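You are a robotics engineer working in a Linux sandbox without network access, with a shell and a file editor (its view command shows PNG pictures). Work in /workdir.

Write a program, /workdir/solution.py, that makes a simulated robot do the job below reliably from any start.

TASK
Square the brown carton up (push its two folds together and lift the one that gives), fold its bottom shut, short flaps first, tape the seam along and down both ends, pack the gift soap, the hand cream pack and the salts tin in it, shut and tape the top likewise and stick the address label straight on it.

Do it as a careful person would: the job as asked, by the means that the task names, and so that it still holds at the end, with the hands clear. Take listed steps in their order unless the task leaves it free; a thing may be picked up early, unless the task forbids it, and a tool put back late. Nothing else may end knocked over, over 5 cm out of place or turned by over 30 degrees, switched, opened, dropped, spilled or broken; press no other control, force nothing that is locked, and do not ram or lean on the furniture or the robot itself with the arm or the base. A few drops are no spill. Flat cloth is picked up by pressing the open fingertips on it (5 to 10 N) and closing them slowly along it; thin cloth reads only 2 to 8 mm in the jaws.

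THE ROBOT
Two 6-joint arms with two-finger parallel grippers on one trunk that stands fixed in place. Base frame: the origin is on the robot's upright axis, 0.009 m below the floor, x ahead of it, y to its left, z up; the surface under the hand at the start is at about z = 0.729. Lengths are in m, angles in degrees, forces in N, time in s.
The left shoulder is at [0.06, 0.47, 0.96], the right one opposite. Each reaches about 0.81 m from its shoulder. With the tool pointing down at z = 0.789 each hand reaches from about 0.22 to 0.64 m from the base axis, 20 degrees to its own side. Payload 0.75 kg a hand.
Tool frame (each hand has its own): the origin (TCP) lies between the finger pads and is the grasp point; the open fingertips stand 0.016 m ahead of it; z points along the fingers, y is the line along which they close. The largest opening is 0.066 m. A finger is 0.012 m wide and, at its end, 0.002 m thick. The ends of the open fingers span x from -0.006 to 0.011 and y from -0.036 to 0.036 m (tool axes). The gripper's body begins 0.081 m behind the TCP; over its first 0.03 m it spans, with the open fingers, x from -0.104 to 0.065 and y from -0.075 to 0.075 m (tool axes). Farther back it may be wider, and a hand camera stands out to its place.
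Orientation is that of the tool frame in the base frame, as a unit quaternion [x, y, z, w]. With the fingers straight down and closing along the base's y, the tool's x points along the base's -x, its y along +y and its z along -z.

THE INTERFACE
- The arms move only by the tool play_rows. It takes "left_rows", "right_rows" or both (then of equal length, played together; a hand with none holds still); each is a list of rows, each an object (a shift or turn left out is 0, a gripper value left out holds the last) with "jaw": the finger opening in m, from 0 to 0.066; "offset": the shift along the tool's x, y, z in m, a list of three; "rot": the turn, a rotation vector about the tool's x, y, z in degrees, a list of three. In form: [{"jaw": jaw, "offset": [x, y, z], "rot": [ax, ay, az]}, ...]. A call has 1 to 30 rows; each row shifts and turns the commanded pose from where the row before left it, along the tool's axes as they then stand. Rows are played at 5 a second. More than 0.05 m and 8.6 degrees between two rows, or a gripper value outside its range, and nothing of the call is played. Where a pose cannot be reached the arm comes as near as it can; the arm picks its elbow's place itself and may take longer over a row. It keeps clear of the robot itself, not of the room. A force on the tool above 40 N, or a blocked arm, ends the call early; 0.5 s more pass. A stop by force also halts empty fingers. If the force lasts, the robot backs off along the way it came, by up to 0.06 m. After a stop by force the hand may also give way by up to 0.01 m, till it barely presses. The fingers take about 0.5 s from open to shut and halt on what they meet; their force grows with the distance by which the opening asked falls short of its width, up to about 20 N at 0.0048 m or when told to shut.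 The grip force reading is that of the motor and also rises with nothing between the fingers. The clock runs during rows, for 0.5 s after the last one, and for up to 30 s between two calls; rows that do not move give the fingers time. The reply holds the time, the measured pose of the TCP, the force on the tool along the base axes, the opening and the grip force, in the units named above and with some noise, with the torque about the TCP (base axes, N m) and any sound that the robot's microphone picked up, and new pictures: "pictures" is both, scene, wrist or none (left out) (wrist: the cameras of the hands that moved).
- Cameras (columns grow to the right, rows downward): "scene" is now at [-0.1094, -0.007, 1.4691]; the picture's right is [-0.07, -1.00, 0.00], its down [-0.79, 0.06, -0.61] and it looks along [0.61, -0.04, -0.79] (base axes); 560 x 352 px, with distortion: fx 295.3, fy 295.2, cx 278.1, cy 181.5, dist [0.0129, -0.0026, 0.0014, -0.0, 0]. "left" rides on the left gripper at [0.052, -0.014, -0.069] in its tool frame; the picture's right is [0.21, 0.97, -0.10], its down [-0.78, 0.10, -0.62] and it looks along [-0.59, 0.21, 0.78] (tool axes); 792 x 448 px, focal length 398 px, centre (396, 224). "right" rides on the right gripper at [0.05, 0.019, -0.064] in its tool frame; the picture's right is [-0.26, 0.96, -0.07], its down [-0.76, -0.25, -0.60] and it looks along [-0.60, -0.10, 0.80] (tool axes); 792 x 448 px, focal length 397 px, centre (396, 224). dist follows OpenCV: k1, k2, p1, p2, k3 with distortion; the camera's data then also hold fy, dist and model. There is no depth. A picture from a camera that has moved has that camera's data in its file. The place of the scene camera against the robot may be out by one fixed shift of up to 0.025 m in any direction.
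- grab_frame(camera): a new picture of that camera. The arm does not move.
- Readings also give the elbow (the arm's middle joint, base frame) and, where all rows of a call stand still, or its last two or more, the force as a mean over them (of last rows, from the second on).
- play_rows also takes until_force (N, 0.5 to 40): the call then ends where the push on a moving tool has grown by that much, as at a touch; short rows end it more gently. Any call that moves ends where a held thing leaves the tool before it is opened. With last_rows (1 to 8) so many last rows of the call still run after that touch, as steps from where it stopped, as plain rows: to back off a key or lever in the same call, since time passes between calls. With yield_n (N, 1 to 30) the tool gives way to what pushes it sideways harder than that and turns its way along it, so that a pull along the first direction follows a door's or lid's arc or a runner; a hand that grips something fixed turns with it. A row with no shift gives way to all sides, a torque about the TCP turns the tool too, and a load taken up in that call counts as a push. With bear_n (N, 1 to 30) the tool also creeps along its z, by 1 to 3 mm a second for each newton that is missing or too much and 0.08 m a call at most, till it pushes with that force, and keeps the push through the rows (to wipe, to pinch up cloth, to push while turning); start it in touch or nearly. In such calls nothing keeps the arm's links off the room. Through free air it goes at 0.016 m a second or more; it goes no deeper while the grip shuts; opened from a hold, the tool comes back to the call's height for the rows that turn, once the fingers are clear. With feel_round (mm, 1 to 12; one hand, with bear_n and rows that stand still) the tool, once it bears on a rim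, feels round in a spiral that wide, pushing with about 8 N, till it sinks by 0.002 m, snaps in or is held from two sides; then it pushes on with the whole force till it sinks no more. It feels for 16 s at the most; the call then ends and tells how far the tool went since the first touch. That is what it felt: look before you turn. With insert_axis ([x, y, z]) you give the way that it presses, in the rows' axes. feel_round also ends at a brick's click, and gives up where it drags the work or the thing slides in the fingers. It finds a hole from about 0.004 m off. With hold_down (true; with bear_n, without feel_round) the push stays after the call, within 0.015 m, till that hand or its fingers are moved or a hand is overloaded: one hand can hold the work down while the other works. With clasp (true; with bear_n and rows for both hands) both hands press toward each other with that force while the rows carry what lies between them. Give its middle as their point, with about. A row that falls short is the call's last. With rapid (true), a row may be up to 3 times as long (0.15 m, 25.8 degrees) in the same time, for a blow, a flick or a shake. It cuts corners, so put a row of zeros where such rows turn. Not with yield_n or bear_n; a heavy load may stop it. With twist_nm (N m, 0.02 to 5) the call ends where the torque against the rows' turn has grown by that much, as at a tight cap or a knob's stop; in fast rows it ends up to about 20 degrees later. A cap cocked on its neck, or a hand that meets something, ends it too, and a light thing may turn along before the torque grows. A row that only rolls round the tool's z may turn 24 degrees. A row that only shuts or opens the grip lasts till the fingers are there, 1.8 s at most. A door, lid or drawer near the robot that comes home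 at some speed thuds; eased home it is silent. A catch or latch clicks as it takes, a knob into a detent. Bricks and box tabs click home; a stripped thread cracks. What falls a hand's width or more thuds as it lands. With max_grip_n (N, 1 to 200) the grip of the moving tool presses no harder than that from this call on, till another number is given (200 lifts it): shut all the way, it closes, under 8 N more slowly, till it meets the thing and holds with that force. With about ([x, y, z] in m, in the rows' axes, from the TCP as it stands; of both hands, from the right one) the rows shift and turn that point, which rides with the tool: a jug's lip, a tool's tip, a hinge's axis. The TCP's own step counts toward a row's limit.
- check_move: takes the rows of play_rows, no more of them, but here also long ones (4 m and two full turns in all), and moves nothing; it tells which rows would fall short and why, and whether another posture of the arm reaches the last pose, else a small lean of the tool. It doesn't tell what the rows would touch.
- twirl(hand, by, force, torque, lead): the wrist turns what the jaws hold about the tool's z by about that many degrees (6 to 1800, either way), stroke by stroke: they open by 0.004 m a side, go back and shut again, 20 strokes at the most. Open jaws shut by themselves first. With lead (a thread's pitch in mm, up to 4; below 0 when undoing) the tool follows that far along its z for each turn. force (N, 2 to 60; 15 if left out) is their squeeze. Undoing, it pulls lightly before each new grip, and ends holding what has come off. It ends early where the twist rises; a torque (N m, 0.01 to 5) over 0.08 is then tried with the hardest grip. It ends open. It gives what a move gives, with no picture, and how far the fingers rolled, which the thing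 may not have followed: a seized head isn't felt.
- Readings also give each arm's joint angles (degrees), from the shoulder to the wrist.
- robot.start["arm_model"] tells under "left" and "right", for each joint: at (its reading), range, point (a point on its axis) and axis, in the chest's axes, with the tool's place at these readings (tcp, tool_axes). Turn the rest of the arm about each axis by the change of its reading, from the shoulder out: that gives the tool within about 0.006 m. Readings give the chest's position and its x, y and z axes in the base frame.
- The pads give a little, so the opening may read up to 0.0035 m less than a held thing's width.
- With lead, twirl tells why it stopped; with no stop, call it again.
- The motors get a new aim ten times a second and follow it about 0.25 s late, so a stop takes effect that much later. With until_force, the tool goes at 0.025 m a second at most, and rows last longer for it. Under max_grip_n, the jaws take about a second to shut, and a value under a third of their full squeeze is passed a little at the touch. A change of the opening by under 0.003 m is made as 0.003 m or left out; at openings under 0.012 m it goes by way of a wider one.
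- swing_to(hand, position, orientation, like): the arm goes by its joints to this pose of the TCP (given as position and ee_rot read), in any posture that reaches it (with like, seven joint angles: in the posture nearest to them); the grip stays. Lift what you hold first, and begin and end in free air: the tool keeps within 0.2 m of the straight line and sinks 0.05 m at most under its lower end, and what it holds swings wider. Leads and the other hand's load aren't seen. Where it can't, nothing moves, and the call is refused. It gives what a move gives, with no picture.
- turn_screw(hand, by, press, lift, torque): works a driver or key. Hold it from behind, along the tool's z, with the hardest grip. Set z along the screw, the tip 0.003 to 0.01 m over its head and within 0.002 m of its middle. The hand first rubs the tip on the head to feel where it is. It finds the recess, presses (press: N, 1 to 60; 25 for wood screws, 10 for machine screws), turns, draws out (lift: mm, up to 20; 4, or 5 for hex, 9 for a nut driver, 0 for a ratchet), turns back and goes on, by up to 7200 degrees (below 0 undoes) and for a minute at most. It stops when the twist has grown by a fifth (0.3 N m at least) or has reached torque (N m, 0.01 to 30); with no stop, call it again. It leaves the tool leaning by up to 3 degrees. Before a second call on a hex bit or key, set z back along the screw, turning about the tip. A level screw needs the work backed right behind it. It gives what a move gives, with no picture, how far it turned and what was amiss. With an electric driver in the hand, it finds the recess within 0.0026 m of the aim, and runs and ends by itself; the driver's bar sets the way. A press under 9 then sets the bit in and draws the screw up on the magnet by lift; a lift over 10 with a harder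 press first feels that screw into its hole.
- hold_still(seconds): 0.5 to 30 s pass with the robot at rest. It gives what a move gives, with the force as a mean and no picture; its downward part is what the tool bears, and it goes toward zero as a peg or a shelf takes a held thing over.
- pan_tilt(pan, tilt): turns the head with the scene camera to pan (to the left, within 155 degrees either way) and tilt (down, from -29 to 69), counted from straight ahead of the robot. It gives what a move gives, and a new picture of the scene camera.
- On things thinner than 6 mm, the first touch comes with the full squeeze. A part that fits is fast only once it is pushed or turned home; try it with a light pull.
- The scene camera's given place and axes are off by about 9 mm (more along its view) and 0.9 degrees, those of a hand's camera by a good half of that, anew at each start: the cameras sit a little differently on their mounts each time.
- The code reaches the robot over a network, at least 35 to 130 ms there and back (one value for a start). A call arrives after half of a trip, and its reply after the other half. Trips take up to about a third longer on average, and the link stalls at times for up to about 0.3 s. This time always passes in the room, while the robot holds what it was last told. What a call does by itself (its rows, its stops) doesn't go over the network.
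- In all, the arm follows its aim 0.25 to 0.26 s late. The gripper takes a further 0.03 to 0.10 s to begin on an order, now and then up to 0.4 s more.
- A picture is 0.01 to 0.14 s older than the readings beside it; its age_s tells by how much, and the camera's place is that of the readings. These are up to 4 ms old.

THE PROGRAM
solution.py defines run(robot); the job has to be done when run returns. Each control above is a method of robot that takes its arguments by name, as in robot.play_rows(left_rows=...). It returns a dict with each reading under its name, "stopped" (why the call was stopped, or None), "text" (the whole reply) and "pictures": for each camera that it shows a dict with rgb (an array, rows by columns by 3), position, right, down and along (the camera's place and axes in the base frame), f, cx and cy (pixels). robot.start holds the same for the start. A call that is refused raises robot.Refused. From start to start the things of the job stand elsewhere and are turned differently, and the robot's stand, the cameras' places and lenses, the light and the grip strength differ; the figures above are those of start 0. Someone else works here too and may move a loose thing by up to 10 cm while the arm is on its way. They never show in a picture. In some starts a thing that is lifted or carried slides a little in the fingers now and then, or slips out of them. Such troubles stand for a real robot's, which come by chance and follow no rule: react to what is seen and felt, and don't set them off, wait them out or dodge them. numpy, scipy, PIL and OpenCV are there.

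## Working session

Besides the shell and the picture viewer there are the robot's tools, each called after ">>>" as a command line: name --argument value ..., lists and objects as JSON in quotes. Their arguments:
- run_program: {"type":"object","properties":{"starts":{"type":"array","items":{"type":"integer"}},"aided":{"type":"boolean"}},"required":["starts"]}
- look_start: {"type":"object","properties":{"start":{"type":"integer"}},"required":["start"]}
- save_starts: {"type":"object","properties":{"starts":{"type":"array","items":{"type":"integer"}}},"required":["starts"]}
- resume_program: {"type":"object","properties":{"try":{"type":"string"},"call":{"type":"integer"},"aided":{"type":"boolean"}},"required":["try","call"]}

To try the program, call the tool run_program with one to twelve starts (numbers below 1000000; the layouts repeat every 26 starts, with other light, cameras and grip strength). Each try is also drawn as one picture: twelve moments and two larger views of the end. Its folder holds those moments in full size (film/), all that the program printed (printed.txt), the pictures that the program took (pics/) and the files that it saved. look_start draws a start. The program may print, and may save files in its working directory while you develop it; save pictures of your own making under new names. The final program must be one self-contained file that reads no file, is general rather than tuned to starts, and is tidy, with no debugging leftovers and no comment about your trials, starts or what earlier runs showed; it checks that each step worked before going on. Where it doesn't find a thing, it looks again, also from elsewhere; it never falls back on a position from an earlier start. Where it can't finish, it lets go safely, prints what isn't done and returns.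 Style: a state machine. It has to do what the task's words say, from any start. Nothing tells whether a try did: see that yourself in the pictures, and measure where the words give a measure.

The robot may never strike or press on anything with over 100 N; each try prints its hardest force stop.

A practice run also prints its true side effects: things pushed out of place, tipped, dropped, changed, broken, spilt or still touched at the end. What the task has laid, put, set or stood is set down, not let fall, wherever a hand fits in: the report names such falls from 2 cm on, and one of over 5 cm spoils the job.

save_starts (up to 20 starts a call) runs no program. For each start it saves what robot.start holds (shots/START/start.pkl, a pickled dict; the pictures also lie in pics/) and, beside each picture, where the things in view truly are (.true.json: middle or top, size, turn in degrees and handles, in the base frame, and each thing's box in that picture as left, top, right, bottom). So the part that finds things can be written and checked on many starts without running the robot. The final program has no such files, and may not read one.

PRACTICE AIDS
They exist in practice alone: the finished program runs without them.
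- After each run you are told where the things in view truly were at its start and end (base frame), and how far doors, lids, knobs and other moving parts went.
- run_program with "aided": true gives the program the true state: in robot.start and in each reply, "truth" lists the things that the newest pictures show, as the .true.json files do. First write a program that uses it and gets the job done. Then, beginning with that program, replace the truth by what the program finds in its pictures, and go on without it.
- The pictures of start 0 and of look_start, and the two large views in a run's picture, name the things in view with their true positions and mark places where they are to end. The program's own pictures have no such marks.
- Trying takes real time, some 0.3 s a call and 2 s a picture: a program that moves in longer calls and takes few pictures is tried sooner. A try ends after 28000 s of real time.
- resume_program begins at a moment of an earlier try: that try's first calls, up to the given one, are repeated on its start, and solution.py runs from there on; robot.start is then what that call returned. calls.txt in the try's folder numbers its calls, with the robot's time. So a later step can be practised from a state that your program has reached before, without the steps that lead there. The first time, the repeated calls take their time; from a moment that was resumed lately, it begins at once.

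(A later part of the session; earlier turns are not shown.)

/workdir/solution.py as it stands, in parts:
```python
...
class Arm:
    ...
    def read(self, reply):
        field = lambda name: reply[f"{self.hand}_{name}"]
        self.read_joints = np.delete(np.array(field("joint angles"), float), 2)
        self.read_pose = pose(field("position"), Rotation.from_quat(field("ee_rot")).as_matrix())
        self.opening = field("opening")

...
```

>>> run_program --starts '[14,17,18,19,21,22,25,58]' --aided true

```text
start 14: the program ran to its end; ended at 1181 s after 826 calls; force stops 0; side effects: none; picture: runs/083_start14/film.png
truly, at the start (base frame, m): brown carton middle [0.486, 0.128, 0.725], turned -89.0 degrees; gift soap middle [0.548, 0.424, 0.745], turned -101.0 degrees; brown carton inside top [0.442, 0.127, 0.802], turned -89.0 degrees; hand cream pack middle [0.474, 0.459, 0.745], turned -134.0 degrees; salts tin middle [0.415, 0.515, 0.752], turned 142.0 degrees; address label middle [0.588, -0.365, 0.807], turned -85.0 degrees; order tray middle [0.483, 0.459, 0.729], turned 56.0 degrees; brown carton back bottom flap middle [0.4, -0.024, 0.734], turned to 0.1 degrees (shut 90.0, open 0.0); brown carton front bottom flap middle [0.398, 0.126, 0.725], turned to -0.1 degrees (shut 90.0, open 0.0); brown carton back wall middle [0.489, -0.022, 0.734], turned to 178.0 degrees (shut 90.0, open 0.0); brown carton left bottom flap middle [0.401, 0.161, 0.732], turned to 0.1 degrees (shut 90.0, open 0.0); brown carton left wall middle [0.486, 0.163, 0.732], turned to 2.0 degrees (shut 90.0, open 0.0); brown carton back top flap middle [0.577, -0.021, 0.734], turned to 0.1 degrees (shut 90.0, open 0.0); brown carton left top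 flap middle [0.571, 0.164, 0.732], turned to 0.1 degrees (shut 90.0, open 0.0); carton leaflet middle [0.769, 0.425, 0.856], turned -83.0 degrees; brown carton front top flap middle [0.575, 0.129, 0.725], turned to -0.1 degrees (shut 90.0, open 0.0)
truly, at the end (base frame, m): address label middle [0.381, -0.044, 0.828], turned -111.0 degrees; brown carton left top flap middle [0.323, 0.019, 0.823], turned to 89.9 degrees (shut 90.0, open 0.0); brown carton front top flap middle [0.403, 0.024, 0.826], turned to 90.2 degrees (shut 90.0, open 0.0); brown carton back top flap middle [0.375, -0.049, 0.826], turned to 90.2 degrees (shut 90.0, open 0.0); brown carton back wall middle [0.359, -0.083, 0.776], turned to 92.1 degrees (shut 90.0, open 0.0); brown carton left wall middle [0.287, 0.034, 0.776], turned to 87.9 degrees (shut 90.0, open 0.0); brown carton right top flap middle [0.455, -0.045, 0.823], turned to 89.9 degrees (shut 90.0, open 0.0); order tray middle [0.483, 0.459, 0.729], turned 56.0 degrees; brown carton right wall middle [0.491, -0.059, 0.776], turned to 87.9 degrees (shut 90.0, open 0.0); brown carton back bottom flap middle [0.375, -0.049, 0.725], turned to 90.0 degrees (shut 90.0, open 0.0); tape board middle [0.578, -0.296, 0.727], turned -85.0 degrees; red tape gun middle [0.577, -0.217, 0.76], turned 8.0 degrees; label feeder middle [0.614, -0.363, 0.769], turned -85.0 degrees
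truly, parts that move: brown carton back bottom flap turns from 90 (shut) to 0 (open) degrees: 0.1 at the start, -6.4 to 90.3 on the way, 90 at the end; brown carton front bottom flap turns from 90 (shut) to 0 (open) degrees: -0.1 at the start, -0.1 to 90.3 on the way, 90 at the end; brown carton back wall turns from 90 (shut) to 0 (open) degrees: 178 at the start, 45 to 178 on the way, 92.1 at the end; brown carton left bottom flap turns from 90 (shut) to 0 (open) degrees: 0.1 at the start, 0.1 to 146.3 on the way, 89.8 at the end; brown carton left wall turns from 90 (shut) to 0 (open) degrees: 2 at the start, 2 to 135 on the way, 87.9 at the end; brown carton back top flap turns from 90 (shut) to 0 (open) degrees: 0.1 at the start, -3.3 to 90.3 on the way, 90.2 at the end; brown carton left top flap turns from 90 (shut) to 0 (open) degrees: 0.1 at the start, 0.1 to 124.8 on the way, 89.9 at the end; brown carton front top flap turns from 90 (shut) to 0 (open) degrees: -0.1 at the start, -0.6 to 90.3 on the way, 90.2 at the end

start 17: the program ran to its end; ended at 1125 s after 828 calls; force stops 0; side effects: none; picture: runs/083_start17/film.png
truly, at the start (base frame, m): brown carton middle [0.394, 0.109, 0.719], turned -108.0 degrees; gift soap middle [0.443, 0.329, 0.737], turned 29.0 degrees; brown carton inside top [0.351, 0.123, 0.796], turned -108.0 degrees; hand cream pack middle [0.361, 0.372, 0.74], turned -129.0 degrees; salts tin middle [0.319, 0.411, 0.743], turned -9.0 degrees; address label middle [0.469, -0.399, 0.801], turned -87.0 degrees; brown carton back bottom flap middle [0.264, -0.007, 0.728], turned to 0.0 degrees (shut 90.0, open 0.0); brown carton back wall middle [0.349, -0.034, 0.728], turned to 178.0 degrees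 (shut 90.0, open 0.0); order tray middle [0.389, 0.38, 0.723], turned 55.0 degrees; brown carton back top flap middle [0.433, -0.06, 0.728], turned to 0.0 degrees (shut 90.0, open 0.0); brown carton front bottom flap middle [0.309, 0.136, 0.719], turned to 0.0 degrees (shut 90.0, open 0.0); brown carton left bottom flap middle [0.324, 0.168, 0.726], turned to 0.0 degrees (shut 90.0, open 0.0); brown carton left wall middle [0.405, 0.143, 0.726], turned to 2.0 degrees (shut 90.0, open 0.0); brown carton front top flap middle [0.479, 0.083, 0.719], turned to 0.0 degrees (shut 90.0, open 0.0); brown carton left top flap middle [0.486, 0.117, 0.726], turned to 0.0 degrees (shut 90.0, open 0.0); red tape gun middle [0.455, -0.255, 0.754], turned 3.0 degrees
truly, at the end (base frame, m): address label middle [0.388, -0.054, 0.822], turned -114.0 degrees; brown carton left top flap middle [0.328, 0.014, 0.817], turned to 89.9 degrees (shut 90.0, open 0.0); red tape gun middle [0.449, -0.252, 0.754], turned 4.0 degrees; brown carton front top flap middle [0.407, 0.017, 0.82], turned to 90.2 degrees (shut 90.0, open 0.0); order tray middle [0.389, 0.38, 0.723], turned 55.0 degrees; brown carton back top flap middle [0.38, -0.055, 0.82], turned to 90.2 degrees (shut 90.0, open 0.0); brown carton back wall middle [0.363, -0.09, 0.77], turned to 92.6 degrees (shut 90.0, open 0.0); label feeder middle [0.495, -0.398, 0.763], turned -87.0 degrees; brown carton left wall middle [0.293, 0.029, 0.77], turned to 87.4 degrees (shut 90.0, open 0.0); tape board middle [0.46, -0.33, 0.721], turned -87.0 degrees; brown carton right top flap middle [0.459, -0.053, 0.817], turned to 89.9 degrees (shut 90.0, open 0.0); brown carton right wall middle [0.494, -0.068, 0.77], turned to 87.4 degrees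 (shut 90.0, open 0.0); brown carton back bottom flap middle [0.38, -0.055, 0.719], turned to 90.0 degrees (shut 90.0, open 0.0)
truly, parts that move: brown carton back bottom flap turns from 90 (shut) to 0 (open) degrees: 0 at the start, -5.9 to 90.4 on the way, 90 at the end; brown carton back wall turns from 90 (shut) to 0 (open) degrees: 178 at the start, 45 to 178 on the way, 92.6 at the end; brown carton back top flap turns from 90 (shut) to 0 (open) degrees: 0 at the start, -1.6 to 90.3 on the way, 90.2 at the end; brown carton front bottom flap turns from 90 (shut) to 0 (open) degrees: 0 at the start, 0 to 90.3 on the way, 90 at the end; brown carton left bottom flap turns from 90 (shut) to 0 (open) degrees: 0 at the start, 0 to 144.5 on the way, 89.8 at the end; brown carton left wall turns from 90 (shut) to 0 (open) degrees: 2 at the start, 2 to 135 on the way, 87.4 at the end; brown carton front top flap turns from 90 (shut) to 0 (open) degrees: 0 at the start, 0 to 90.3 on the way, 90.2 at the end; brown carton left top flap turns from 90 (shut) to 0 (open) degrees: 0 at the start, 0 to 129.7 on the way, 89.9 at the end

start 18: the program ran to its end; ended at 1097 s after 829 calls; force stops 0; side effects: none; picture: runs/083_start18/film.png
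truly, at the start (base frame, m): brown carton middle [0.473, 0.049, 0.727], turned -93.0 degrees; gift soap middle [0.486, 0.284, 0.745], turned -14.0 degrees; brown carton inside top [0.428, 0.052, 0.804], turned -93.0 degrees; hand cream pack middle [0.493, 0.354, 0.748], turned -11.0 degrees; salts tin middle [0.466, 0.421, 0.752], turned -122.0 degrees; address label middle [0.488, -0.442, 0.809], turned -94.0 degrees; brown carton back bottom flap middle [0.375, -0.095, 0.736], turned to 0.0 degrees (shut 90.0, open 0.0); brown carton front bottom flap middle [0.384, 0.055, 0.727], turned to 0.0 degrees (shut 90.0, open 0.0); brown carton left bottom flap middle [0.39, 0.089, 0.734], turned to 0.0 degrees (shut 90.0, open 0.0); brown carton back wall middle [0.464, -0.1, 0.736], turned to 178.0 degrees (shut 90.0, open 0.0); order tray middle [0.489, 0.344, 0.732], turned -1.0 degrees; brown carton left wall middle [0.475, 0.084, 0.734], turned to 2.0 degrees (shut 90.0, open 0.0); brown carton left top flap middle [0.56, 0.079, 0.734], turned to 0.0 degrees (shut 90.0, open 0.0); brown carton back top flap middle [0.552, -0.106, 0.736], turned to 0.0 degrees (shut 90.0, open 0.0); brown carton front top flap middle [0.561, 0.044, 0.727], turned to 0.0 degrees (shut 90.0, open 0.0); red tape gun middle [0.49, -0.297, 0.762], turned -4.0 degrees
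truly, at the end (base frame, m): address label middle [0.397, -0.053, 0.83], turned -116.0 degrees; brown carton left top flap middle [0.338, 0.016, 0.825], turned to 89.9 degrees (shut 90.0, open 0.0); brown carton front top flap middle [0.419, 0.018, 0.828], turned to 90.2 degrees (shut 90.0, open 0.0); brown carton back top flap middle [0.389, -0.053, 0.828], turned to 90.2 degrees (shut 90.0, open 0.0); red tape gun middle [0.488, -0.294, 0.762], turned 2.0 degrees; brown carton left wall middle [0.304, 0.032, 0.778], turned to 87.9 degrees (shut 90.0, open 0.0); brown carton back wall middle [0.372, -0.087, 0.778], turned to 92.1 degrees (shut 90.0, open 0.0); order tray middle [0.489, 0.344, 0.732], turned -1.0 degrees; tape board middle [0.487, -0.372, 0.729], turned -94.0 degrees; label feeder middle [0.514, -0.444, 0.771], turned -94.0 degrees; brown carton right top flap middle [0.469, -0.052, 0.825], turned to 89.9 degrees (shut 90.0, open 0.0); brown carton right wall middle [0.504, -0.067, 0.778], turned to 87.9 degrees (shut 90.0, open 0.0); brown carton back bottom flap middle [0.389, -0.053, 0.727], turned to 90.0 degrees (shut 90.0, open 0.0)
truly, parts that move: brown carton back bottom flap turns from 90 (shut) to 0 (open) degrees: 0 at the start, -6 to 90.3 on the way, 90 at the end; brown carton front bottom flap turns from 90 (shut) to 0 (open) degrees: 0 at the start, -0.1 to 90.3 on the way, 90 at the end; brown carton left bottom flap turns from 90 (shut) to 0 (open) degrees: 0 at the start, 0 to 146.4 on the way, 89.8 at the end; brown carton back wall turns from 90 (shut) to 0 (open) degrees: 178 at the start, 45 to 178 on the way, 92.1 at the end; brown carton left wall turns from 90 (shut) to 0 (open) degrees: 2 at the start, 2 to 135 on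 the way, 87.9 at the end; brown carton left top flap turns from 90 (shut) to 0 (open) degrees: 0 at the start, 0 to 126.2 on the way, 89.9 at the end; brown carton back top flap turns from 90 (shut) to 0 (open) degrees: 0 at the start, -1.5 to 90.3 on the way, 90.2 at the end; brown carton front top flap turns from 90 (shut) to 0 (open) degrees: 0 at the start, -0.5 to 90.3 on the way, 90.2 at the end

start 19: the program ran to its end; ended at 1170 s after 838 calls; force stops 0; side effects: none; picture: runs/083_start19/film.png
truly, at the start (base frame, m): brown carton middle [0.35, 0.069, 0.729], turned -87.0 degrees; gift soap middle [0.319, 0.418, 0.749], turned 69.0 degrees; brown carton inside top [0.306, 0.066, 0.806], turned -87.0 degrees; hand cream pack middle [0.413, 0.371, 0.75], turned 53.0 degrees; salts tin middle [0.483, 0.356, 0.754], turned -176.0 degrees; address label middle [0.461, -0.417, 0.811], turned -81.0 degrees; brown carton back wall middle [0.359, -0.081, 0.738], turned to 178.0 degrees (shut 90.0, open 0.0); order tray middle [0.399, 0.384, 0.733], turned -110.0 degrees; brown carton left wall middle [0.348, 0.104, 0.736], turned to 2.0 degrees (shut 90.0, open 0.0); brown carton back bottom flap middle [0.27, -0.086, 0.738], turned to 0.0 degrees (shut 90.0, open 0.0); brown carton back top flap middle [0.448, -0.075, 0.738], turned to 0.0 degrees (shut 90.0, open 0.0); brown carton front bottom flap middle [0.261, 0.064, 0.729], turned to 0.0 degrees (shut 90.0, open 0.0); brown carton front top flap middle [0.439, 0.074, 0.729], turned to 0.0 degrees (shut 90.0, open 0.0); brown carton left bottom flap middle [0.263, 0.099, 0.736], turned to 0.0 degrees (shut 90.0, open 0.0); brown carton left top flap middle [0.433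, 0.109, 0.736], turned to 0.0 degrees (shut 90.0, open 0.0); red tape gun middle [0.431, -0.274, 0.764], turned 9.0 degrees
truly, at the end (base frame, m): address label middle [0.381, -0.04, 0.832], turned -116.0 degrees; red tape gun middle [0.44, -0.272, 0.764], turned 8.0 degrees; brown carton left top flap middle [0.325, 0.023, 0.827], turned to 89.9 degrees (shut 90.0, open 0.0); brown carton back top flap middle [0.375, -0.047, 0.83], turned to 90.2 degrees (shut 90.0, open 0.0); brown carton back wall middle [0.357, -0.081, 0.78], turned to 92.1 degrees (shut 90.0, open 0.0); brown carton front top flap middle [0.405, 0.024, 0.83], turned to 90.2 degrees (shut 90.0, open 0.0); tape board middle [0.445, -0.348, 0.731], turned -81.0 degrees; label feeder middle [0.487, -0.412, 0.773], turned -81.0 degrees; order tray middle [0.399, 0.384, 0.733], turned -110.0 degrees; brown carton left wall middle [0.29, 0.039, 0.78], turned to 87.9 degrees (shut 90.0, open 0.0); brown carton right top flap middle [0.455, -0.046, 0.827], turned to 89.9 degrees (shut 90.0, open 0.0); brown carton right wall middle [0.49, -0.062, 0.78], turned to 87.9 degrees (shut 90.0, open 0.0); carton leaflet middle [0.671, 0.348, 0.86], turned -86.0 degrees
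truly, parts that move: brown carton back wall turns from 90 (shut) to 0 (open) degrees: 178 at the start, 45 to 178 on the way, 92.1 at the end; brown carton left wall turns from 90 (shut) to 0 (open) degrees: 2 at the start, 2 to 135 on the way, 87.9 at the end; brown carton back bottom flap turns from 90 (shut) to 0 (open) degrees: 0 at the start, -3.1 to 90.3 on the way, 90 at the end; brown carton back top flap turns from 90 (shut) to 0 (open) degrees: 0 at the start, -2.4 to 90.3 on the way, 90.2 at the end; brown carton front bottom flap turns from 90 (shut) to 0 (open) degrees: 0 at the start, 0 to 90.3 on the way, 90 at the end; brown carton front top flap turns from 90 (shut) to 0 (open) degrees: 0 at the start, -1.4 to 90.3 on the way, 90.2 at the end; brown carton left bottom flap turns from 90 (shut) to 0 (open) degrees: 0 at the start, 0 to 145.6 on the way, 89.8 at the end; brown carton left top flap turns from 90 (shut) to 0 (open) degrees: 0 at the start, 0 to 126 on the way, 89.9 at the end

start 21: the program ran to its end; ended at 1126 s after 827 calls; force stops 0; side effects: none; picture: runs/083_start21/film.png
truly, at the start (base frame, m): brown carton middle [0.431, 0.084, 0.729], turned -79.0 degrees; gift soap middle [0.329, 0.329, 0.748], turned -111.0 degrees; brown carton inside top [0.387, 0.075, 0.806], turned -79.0 degrees; hand cream pack middle [0.407, 0.341, 0.749], turned 88.0 degrees; salts tin middle [0.465, 0.329, 0.755], turned 169.0 degrees; address label middle [0.463, -0.415, 0.811], turned -91.0 degrees; brown carton back bottom flap middle [0.371, -0.08, 0.738], turned to 0.0 degrees (shut 90.0, open 0.0); brown carton back wall middle [0.458, -0.064, 0.738], turned to 178.0 degrees (shut 90.0, open 0.0);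 brown carton front bottom flap middle [0.343, 0.067, 0.729], turned to 0.0 degrees (shut 90.0, open 0.0); brown carton left bottom flap middle [0.341, 0.102, 0.736], turned to 0.0 degrees (shut 90.0, open 0.0); brown carton left wall middle [0.424, 0.118, 0.736], turned to 2.0 degrees (shut 90.0, open 0.0); brown carton back top flap middle [0.546, -0.047, 0.738], turned to 0.0 degrees (shut 90.0, open 0.0); order tray middle [0.405, 0.326, 0.733], turned -88.0 degrees; red tape gun middle [0.46, -0.27, 0.764], turned -1.0 degrees; brown carton front top flap middle [0.518, 0.1, 0.729], turned to 0.0 degrees (shut 90.0, open 0.0); brown carton left top flap middle [0.508, 0.134, 0.736], turned to 0.0 degrees (shut 90.0, open 0.0)
truly, at the end (base frame, m): address label middle [0.386, -0.046, 0.832], turned -115.0 degrees; brown carton back top flap middle [0.379, -0.054, 0.83], turned to 90.2 degrees (shut 90.0, open 0.0); red tape gun middle [0.461, -0.271, 0.764], turned 0.0 degrees; brown carton left top flap middle [0.326, 0.015, 0.827], turned to 89.9 degrees (shut 90.0, open 0.0); order tray middle [0.405, 0.326, 0.733], turned -88.0 degrees; brown carton back wall middle [0.363, -0.088, 0.78], turned to 92.5 degrees (shut 90.0, open 0.0); brown carton front top flap middle [0.406, 0.019, 0.83], turned to 90.2 degrees (shut 90.0, open 0.0); tape board middle [0.46, -0.345, 0.731], turned -91.0 degrees; label feeder middle [0.489, -0.416, 0.773], turned -91.0 degrees; brown carton left wall middle [0.291, 0.029, 0.78], turned to 87.5 degrees (shut 90.0, open 0.0); brown carton right top flap middle [0.459, -0.049, 0.827], turned to 89.9 degrees (shut 90.0, open 0.0); brown carton right wall middle [0.494, -0.064, 0.78], turned to 87.5 degrees (shut 90.0, open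 0.0); carton leaflet middle [0.703, 0.339, 0.86], turned -88.0 degrees
truly, parts that move: brown carton back bottom flap turns from 90 (shut) to 0 (open) degrees: 0 at the start, -6.7 to 90.3 on the way, 90 at the end; brown carton back wall turns from 90 (shut) to 0 (open) degrees: 178 at the start, 45 to 178 on the way, 92.5 at the end; brown carton front bottom flap turns from 90 (shut) to 0 (open) degrees: 0 at the start, 0 to 90.3 on the way, 90 at the end; brown carton left bottom flap turns from 90 (shut) to 0 (open) degrees: 0 at the start, 0 to 144.6 on the way, 89.8 at the end; brown carton left wall turns from 90 (shut) to 0 (open) degrees: 2 at the start, 2 to 135 on the way, 87.5 at the end; brown carton back top flap turns from 90 (shut) to 0 (open) degrees: 0 at the start, -0.7 to 90.3 on the way, 90.2 at the end; brown carton front top flap turns from 90 (shut) to 0 (open) degrees: 0 at the start, -0.2 to 90.3 on the way, 90.2 at the end; brown carton left top flap turns from 90 (shut) to 0 (open) degrees: 0 at the start, 0 to 126.6 on the way, 89.9 at the end

start 22: the program ran to its end; ended at 1185 s after 837 calls; force stops 0; side effects: none; picture: runs/083_start22/film.png
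truly, at the start (base frame, m): brown carton middle [0.456, 0.044, 0.714], turned -83.0 degrees; gift soap middle [0.354, 0.282, 0.734], turned -12.0 degrees; brown carton inside top [0.412, 0.039, 0.791], turned -83.0 degrees; hand cream pack middle [0.42, 0.352, 0.734], turned 159.0 degrees; salts tin middle [0.426, 0.411, 0.741], turned -12.0 degrees; address label middle [0.484, -0.452, 0.796], turned -85.0 degrees; brown carton back bottom flap middle [0.387, -0.116, 0.723], turned to 0.0 degrees (shut 90.0, open 0.0); brown carton front bottom flap middle [0.368, 0.033, 0.714], turned to 0.0 degrees (shut 90.0, open 0.0); brown carton left bottom flap middle [0.367, 0.068, 0.721], turned to 0.0 degrees (shut 90.0, open 0.0); carton leaflet middle [0.68, 0.347, 0.845], turned -87.0 degrees; order tray middle [0.41, 0.34, 0.718], turned -27.0 degrees; brown carton back wall middle [0.476, -0.104, 0.723], turned to 178.0 degrees (shut 90.0, open 0.0); brown carton left wall middle [0.452, 0.079, 0.721], turned to 2.0 degrees (shut 90.0, open 0.0); brown carton back top flap middle [0.564, -0.093, 0.723], turned to 0.0 degrees (shut 90.0, open 0.0); brown carton front top flap middle [0.544, 0.056, 0.714], turned to 0.0 degrees (shut 90.0, open 0.0); red tape gun middle [0.465, -0.308, 0.749], turned 5.0 degrees
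truly, at the end (base frame, m): brown carton middle [0.42, 0.052, 0.765], turned -25.0 degrees; address label middle [0.385, -0.047, 0.817], turned -115.0 degrees; red tape gun middle [0.463, -0.311, 0.749], turned 6.0 degrees; brown carton back top flap middle [0.377, -0.055, 0.815], turned to 90.2 degrees (shut 90.0, open 0.0); brown carton left top flap middle [0.325, 0.014, 0.812], turned to 89.9 degrees (shut 90.0, open 0.0); order tray middle [0.41, 0.34, 0.718], turned -27.0 degrees; brown carton back wall middle [0.361, -0.089, 0.765], turned to 92.6 degrees (shut 90.0, open 0.0); brown carton front top flap middle [0.404, 0.018, 0.815], turned to 90.2 degrees (shut 90.0, open 0.0); brown carton left wall middle [0.289, 0.029, 0.765], turned to 87.4 degrees (shut 90.0, open 0.0); tape board middle [0.473, -0.383, 0.716], turned -85.0 degrees; brown carton right top flap middle [0.457, -0.051, 0.812], turned to 89.9 degrees (shut 90.0, open 0.0); label feeder middle [0.51, -0.45, 0.758], turned -85.0 degrees; brown carton right wall middle [0.492, -0.066, 0.765], turned to 87.4 degrees (shut 90.0, open 0.0); brown carton back bottom flap middle [0.377, -0.055, 0.714], turned to 90.0 degrees (shut 90.0, open 0.0); carton leaflet middle [0.68, 0.347, 0.845], turned -87.0 degrees
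truly, parts that move: brown carton back bottom flap turns from 90 (shut) to 0 (open) degrees: 0 at the start, -5.8 to 90.4 on the way, 90 at the end; brown carton front bottom flap turns from 90 (shut) to 0 (open) degrees: 0 at the start, -0.1 to 90.3 on the way, 90 at the end; brown carton left bottom flap turns from 90 (shut) to 0 (open) degrees: 0 at the start, 0 to 145.4 on the way, 89.8 at the end; brown carton back wall turns from 90 (shut) to 0 (open) degrees: 178 at the start, 45 to 178 on the way, 92.6 at the end; brown carton left wall turns from 90 (shut) to 0 (open) degrees: 2 at the start, 2 to 135 on the way, 87.4 at the end; brown carton back top flap turns from 90 (shut) to 0 (open) degrees: 0 at the start, -2.9 to 90.3 on the way, 90.2 at the end; brown carton front top flap turns from 90 (shut) to 0 (open) degrees: 0 at the start, 0 to 90.3 on the way, 90.2 at the end; brown carton left top flap turns from 90 (shut) to 0 (open) degrees: 0 at the start, 0 to 125.1 on the way, 89.9 at the end

start 25: the program ran to its end; ended at 1101 s after 826 calls; force stops 0; side effects: none; picture: runs/083_start25/film.png
truly, at the start (base frame, m): brown carton middle [0.417, 0.064, 0.724], turned -91.0 degrees; gift soap middle [0.394, 0.292, 0.744], turned 26.0 degrees; brown carton inside top [0.372, 0.065, 0.801], turned -91.0 degrees; hand cream pack middle [0.47, 0.323, 0.744], turned -69.0 degrees; salts tin middle [0.526, 0.35, 0.748], turned 30.0 degrees; address label middle [0.435, -0.447, 0.805], turned -97.0 degrees; brown carton back bottom flap middle [0.326, -0.084, 0.733], turned to 0.0 degrees (shut 90.0, open 0.0); brown carton back wall middle [0.415, -0.086, 0.733], turned to 178.0 degrees (shut 90.0, open 0.0);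 brown carton front bottom flap middle [0.328, 0.066, 0.724], turned to 0.0 degrees (shut 90.0, open 0.0); brown carton left bottom flap middle [0.333, 0.101, 0.73], turned to 0.0 degrees (shut 90.0, open 0.0); brown carton left wall middle [0.417, 0.099, 0.73], turned to 2.0 degrees (shut 90.0, open 0.0); brown carton back top flap middle [0.504, -0.087, 0.733], turned to 0.0 degrees (shut 90.0, open 0.0); brown carton front top flap middle [0.506, 0.063, 0.724], turned to 0.0 degrees (shut 90.0, open 0.0); brown carton left top flap middle [0.502, 0.098, 0.73], turned to 0.0 degrees (shut 90.0, open 0.0); red tape gun middle [0.446, -0.302, 0.759], turned -7.0 degrees; order tray middle [0.468, 0.322, 0.728], turned -72.0 degrees
truly, at the end (base frame, m): brown carton middle [0.415, 0.058, 0.775], turned -25.0 degrees; address label middle [0.379, -0.044, 0.827], turned -113.0 degrees; brown carton left top flap middle [0.319, 0.019, 0.821], turned to 89.9 degrees (shut 90.0, open 0.0); red tape gun middle [0.446, -0.301, 0.759], turned 1.0 degrees; brown carton front top flap middle [0.399, 0.023, 0.825], turned to 90.2 degrees (shut 90.0, open 0.0); brown carton back top flap middle [0.372, -0.049, 0.825], turned to 90.2 degrees (shut 90.0, open 0.0); brown carton back wall middle [0.356, -0.084, 0.774], turned to 92.6 degrees (shut 90.0, open 0.0); brown carton left wall middle [0.284, 0.034, 0.775], turned to 87.4 degrees (shut 90.0, open 0.0); order tray middle [0.467, 0.322, 0.728], turned -72.0 degrees; tape board middle [0.439, -0.377, 0.726], turned -97.0 degrees; label feeder middle [0.461, -0.451, 0.768], turned -97.0 degrees; brown carton right top flap middle [0.451, -0.046, 0.821], turned to 89.9 degrees (shut 90.0, open 0.0); brown carton right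 wall middle [0.487, -0.06, 0.775], turned to 87.4 degrees (shut 90.0, open 0.0)
truly, parts that move: brown carton back bottom flap turns from 90 (shut) to 0 (open) degrees: 0 at the start, -5.6 to 90.3 on the way, 90 at the end; brown carton back wall turns from 90 (shut) to 0 (open) degrees: 178 at the start, 45 to 178 on the way, 92.6 at the end; brown carton front bottom flap turns from 90 (shut) to 0 (open) degrees: 0 at the start, 0 to 90.3 on the way, 90 at the end; brown carton left bottom flap turns from 90 (shut) to 0 (open) degrees: 0 at the start, 0 to 144.8 on the way, 89.8 at the end; brown carton left wall turns from 90 (shut) to 0 (open) degrees: 2 at the start, 2 to 135 on the way, 87.4 at the end; brown carton back top flap turns from 90 (shut) to 0 (open) degrees: 0 at the start, -2.3 to 90.3 on the way, 90.2 at the end; brown carton front top flap turns from 90 (shut) to 0 (open) degrees: 0 at the start, -0.6 to 90.3 on the way, 90.2 at the end; brown carton left top flap turns from 90 (shut) to 0 (open) degrees: 0 at the start, 0 to 126.2 on the way, 89.9 at the end

start 58: the program ran to its end; ended at 1221 s after 848 calls; force stops 0; side effects: none; picture: runs/083_start58/film.png
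truly, at the start (base frame, m): brown carton middle [0.425, 0.067, 0.725], turned -88.0 degrees; gift soap middle [0.527, 0.392, 0.745], turned -29.0 degrees; brown carton inside top [0.38, 0.066, 0.802], turned -88.0 degrees; hand cream pack middle [0.502, 0.33, 0.747], turned -36.0 degrees; salts tin middle [0.436, 0.286, 0.751], turned -50.0 degrees; address label middle [0.47, -0.418, 0.806], turned -86.0 degrees; brown carton back bottom flap middle [0.341, -0.085, 0.734], turned to 0.0 degrees (shut 90.0, open 0.0); brown carton back wall middle [0.429, -0.082, 0.734], turned to 178.0 degrees (shut 90.0, open 0.0); brown carton front bottom flap middle [0.336, 0.065, 0.725], turned to 0.0 degrees (shut 90.0, open 0.0); brown carton left bottom flap middle [0.339, 0.1, 0.732], turned to 0.0 degrees (shut 90.0, open 0.0); brown carton left wall middle [0.424, 0.102, 0.732], turned to 2.0 degrees (shut 90.0, open 0.0); brown carton back top flap middle [0.518, -0.08, 0.734], turned to 0.0 degrees (shut 90.0, open 0.0); brown carton front top flap middle [0.513, 0.07, 0.725], turned to 0.0 degrees (shut 90.0, open 0.0); brown carton left top flap middle [0.509, 0.105, 0.732], turned to 0.0 degrees (shut 90.0, open 0.0); order tray middle [0.496, 0.343, 0.73], turned 134.0 degrees; red tape gun middle [0.453, -0.273, 0.76], turned 4.0 degrees
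truly, at the end (base frame, m): address label middle [0.388, -0.047, 0.828], turned -117.0 degrees; brown carton left top flap middle [0.331, 0.018, 0.823], turned to 89.9 degrees (shut 90.0, open 0.0); brown carton front top flap middle [0.41, 0.018, 0.826], turned to 90.2 degrees (shut 90.0, open 0.0); red tape gun middle [0.454, -0.278, 0.76], turned 7.0 degrees; brown carton left wall middle [0.296, 0.034, 0.776], turned to 87.4 degrees (shut 90.0, open 0.0); brown carton back top flap middle [0.38, -0.053, 0.826], turned to 90.1 degrees (shut 90.0, open 0.0); brown carton back wall middle [0.362, -0.087, 0.776], turned to 92.6 degrees (shut 90.0, open 0.0); label feeder middle [0.496, -0.416, 0.769], turned -86.0 degrees; tape board middle [0.46, -0.348, 0.727], turned -86.0 degrees; brown carton right top flap middle [0.46, -0.054, 0.823], turned to 89.9 degrees (shut 90.0, open 0.0); order tray middle [0.496, 0.343, 0.73], turned 134.0 degrees; brown carton right wall middle [0.494, -0.07, 0.776], turned to 87.4 degrees (shut 90.0, open 0.0); brown carton back bottom flap middle [0.38, -0.053, 0.725], turned to 90.0 degrees (shut 90.0, open 0.0)
truly, parts that move: brown carton back bottom flap turns from 90 (shut) to 0 (open) degrees: 0 at the start, -7.5 to 90.3 on the way, 90 at the end; brown carton back wall turns from 90 (shut) to 0 (open) degrees: 178 at the start, 45 to 178 on the way, 92.6 at the end; brown carton front bottom flap turns from 90 (shut) to 0 (open) degrees: 0 at the start, 0 to 90.3 on the way, 90 at the end; brown carton left bottom flap turns from 90 (shut) to 0 (open) degrees: 0 at the start, 0 to 145 on the way, 89.8 at the end; brown carton left wall turns from 90 (shut) to 0 (open) degrees: 2 at the start, 2 to 135 on the way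, 87.4 at the end; brown carton back top flap turns from 90 (shut) to 0 (open) degrees: 0 at the start, -3.3 to 90.2 on the way, 90.1 at the end; brown carton front top flap turns from 90 (shut) to 0 (open) degrees: 0 at the start, 0 to 90.3 on the way, 90.2 at the end; brown carton left top flap turns from 90 (shut) to 0 (open) degrees: 0 at the start, 0 to 125.8 on the way, 89.9 at the end
```

```bash
cd /workdir && ./sm.py 83 | cut -c1-250 | head -50; grep -c RESYNC runs/083_*/log.txt | tr '\n' ' '; ./py vd.py 83
```

```text
#14(14) tidy_up {'make_room': 1} sup c 0.53 g 0.76 b 0.63 goods 0.54 lab 0.91 held 0.60 bare [0.0, 0.0] end 2,-33,3 yaw 3 tilt 0 z 3,4 389,-13,7
#17(17) tidy_up {'make_room': 1} sup c 0.59 g 0.84 b 0.59 goods 0.61 lab 0.78 held 0.59 bare [0.0, 0.0] end 8,-34,2 yaw 1 tilt 0 z 2,3 393,-19,7
#18(18) tidy_up {'make_room': 1} sup c 0.59 g 0.73 b 0.69 goods 0.74 lab 0.89 held 0.62 bare [0.0, 0.0] end 9,-33,1 yaw -0 tilt 0 z 1,2 404,-18,
#19(19) tidy_up {'make_room': 1} sup c 0.61 g 0.84 b 0.71 goods 0.48 lab 0.95 held 0.60 bare [0.0, 0.0] end 4,-30,4 yaw 1 tilt 0 z 4,5 390,-11,7
#21(21) tidy_up {'make_room': 1} sup c 0.59 g 0.83 b 0.66 goods 0.73 lab 0.98 held 0.63 bare [0.0, 0.0] end 6,-29,3 yaw -1 tilt 0 z 3,4 392,-17,
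#22(22) tidy_up {'make_room': 1} sup c 0.59 g 0.74 b 0.65 goods 0.69 lab 0.88 held 0.60 bare [0.0, 0.0] end 7,-28,3 yaw -0 tilt 0 z 3,4 390,-18,
#25(25) tidy_up  sup c 0.58 g 0.74 b 0.64 goods 0.52 lab 0.86 held 0.57 bare [0.0, 0.0] end 7,-29,2 yaw 2 tilt 0 z 2,2 385,-13,7
#58(6) tidy_up {'make_room': 1, 'take_gun': 2} sup c 0.55 g 0.80 b 0.59 goods 0.48 lab 0.91 held 0.57 bare [0.0, 0.0] end 5,-29,4 yaw 0 tilt 0 z 4,5 395,-18,7
runs/083_start14/log.txt:1 runs/083_start17/log.txt:2 runs/083_start18/log.txt:1 runs/083_start19/log.txt:0 runs/083_start21/log.txt:1 runs/083_start22/log.txt:2 runs/083_start25/log.txt:0 runs/083_start58/log.txt:0 
```

View /workdir/tmp/a.png

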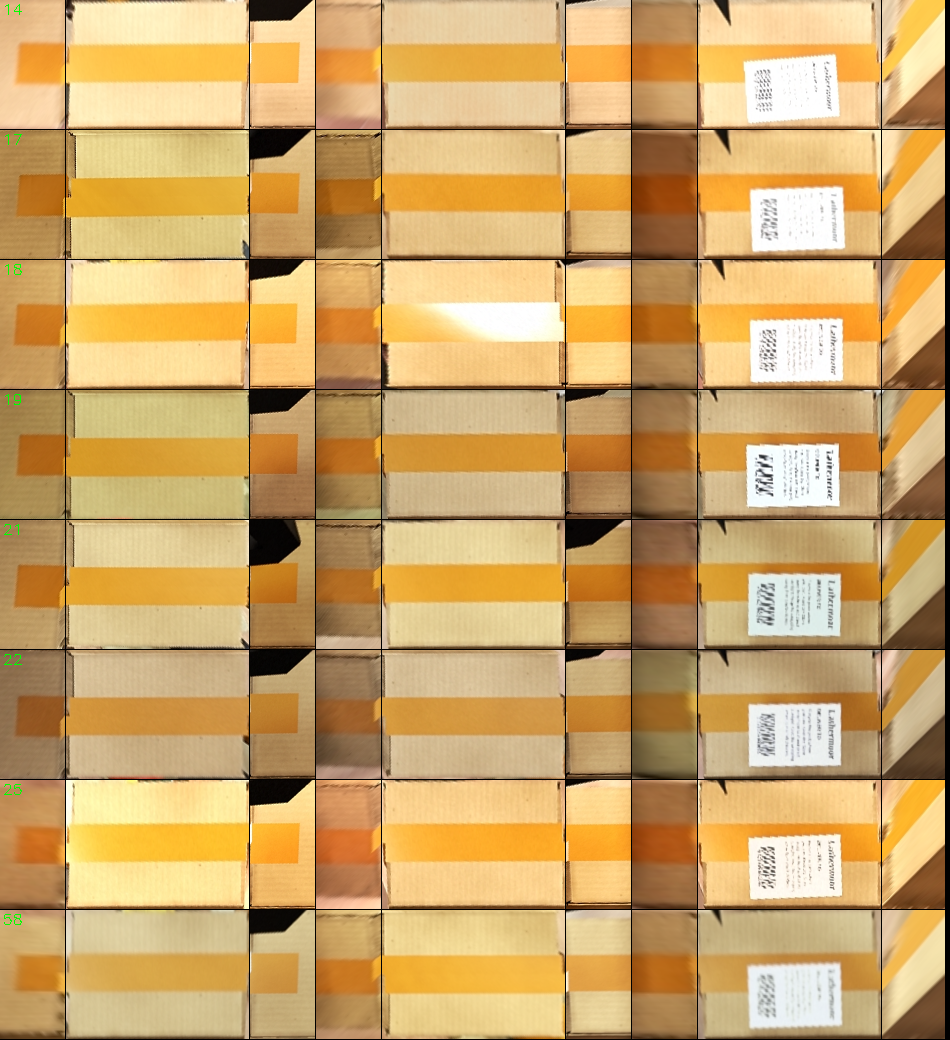

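```bash
cd /workdir && ls && wc -l src/*.py dev/*.py && cat mk.py && ./mk.py --final && wc solution.py && python3 -c "import ast;ast.parse(open('solution.py').read())" && grep -n "DEV\|enter(\|#D" solution.py | head
```

```text
__pycache__
cases.py
clear.py
dev
df
dq.py
dry.py
ed.py
lg
mk.py
mos.py
off.py
old
pics
py
rec.py
runs
shots
show.py
sm.py
solution.py
sq.py
src
start0
t1.py
t2.py
t3.py
t4.py
t5.py
t6.py
t7.py
tmp
trk.py
tw.py
tw2.py
vd.py
   109 src/10_geometry.py
   273 src/20_arms.py
   220 src/30_eyes.py
   112 src/35_fitting.py
    85 src/40_things.py
   180 src/45_finding.py
   868 src/60_job.py
    82 dev/aid.py
    89 dev/devtools.py
   144 dev/harness.py
   108 dev/kin.py
   122 dev/look.py
   155 dev/motion.py
    11 dev/nocal.py
     9 dev/peek.py
    13 dev/x.py
    25 dev/x1.py
    43 dev/x2.py
    17 dev/x3.py
    33 dev/x_flip.py
    33 dev/x_stroke.py
  2731 total
#!/usr/bin/env python3
"""mk.py [-r RUN[:start] CALL|STATE] [-f FIRST] [-s STOP,..] [--final] [--dry] extra...: builds solution.py from src/*.py (+ dev/harness.py + dev/extra.py)"""
import sys, pickle, base64, zlib, py_compile, show, glob, argparse, re
ap = argparse.ArgumentParser(); ap.add_argument('-r', nargs=2); ap.add_argument('-f'); ap.add_argument('-s', default=''); ap.add_argument('-o', default='/workdir/solution.py')
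ap.add_argument('--final', action='store_true'); ap.add_argument('--dry', action='store_true'); ap.add_argument('extra', nargs='*'); a = ap.parse_args()
s = ''.join(open(f).read() for f in sorted(glob.glob('/workdir/src/*.py')))
if a.final:
    s = ''.join(l for l in s.splitlines(True) if not l.rstrip().endswith('#D'))
else:
    s += open('/workdir/dev/harness.py').read() + 'STOP = %r\nFIRST = %r\nRESUME = None\n' % (a.s.split(','), a.f)
    if a.r:
        d = pickle.load(open(show.rundir(a.r[0]) + '/dev.pkl', 'rb'))
        if a.r[1].isdigit(): call = int(a.r[1])
        else:
            name, _, nth = a.r[1].partition('#')
            call = int(re.findall(r'\[(\d+)\] == %s ' % name, open(show.rundir(a.r[0]) + '/log.txt').read())[int(nth or 0)])
        truth = dict(d['truth0']); reading = {}
        if d['pics'] and d['pics'][0]['call'] <= call: truth.update(d['pics'][0]['truth']); reading.update(d['pics'][0]['reading'])
        for r in d['rec']:
            if r['call'] <= call: truth.update({t['name']: t for t in r['reply'].get('truth') or []}); reading.update(r['reply'])
        if 'left_position' not in reading: reading = dict([r['reply'] for r in d['rec'] if 'left_position' in r['reply']][0])
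        reading.pop('truth', 0); reading = {k: v for k, v in reading.items() if not k.startswith(('heard', 'stop')) and 'out of reach' not in k}
        blob = dict(truth=truth, job=d['snaps'][call], call=call, reading=reading)
        s += 'RESUME = pickle.loads(zlib.decompress(base64.b64decode(%r)))\n' % base64.b64encode(zlib.compress(pickle.dumps(blob)))
        print('resume', show.rundir(a.r[0])[9:], call)
    s += ''.join(open('/workdir/dev/' + f + '.py').read() for f in a.extra)
open(a.o, 'w').write(s); py_compile.compile(a.o, doraise=True)
if a.dry:
    import dry; dry.main(*([a.r[0], call] if a.r else []))
 1793 11288 95046 solution.py
```

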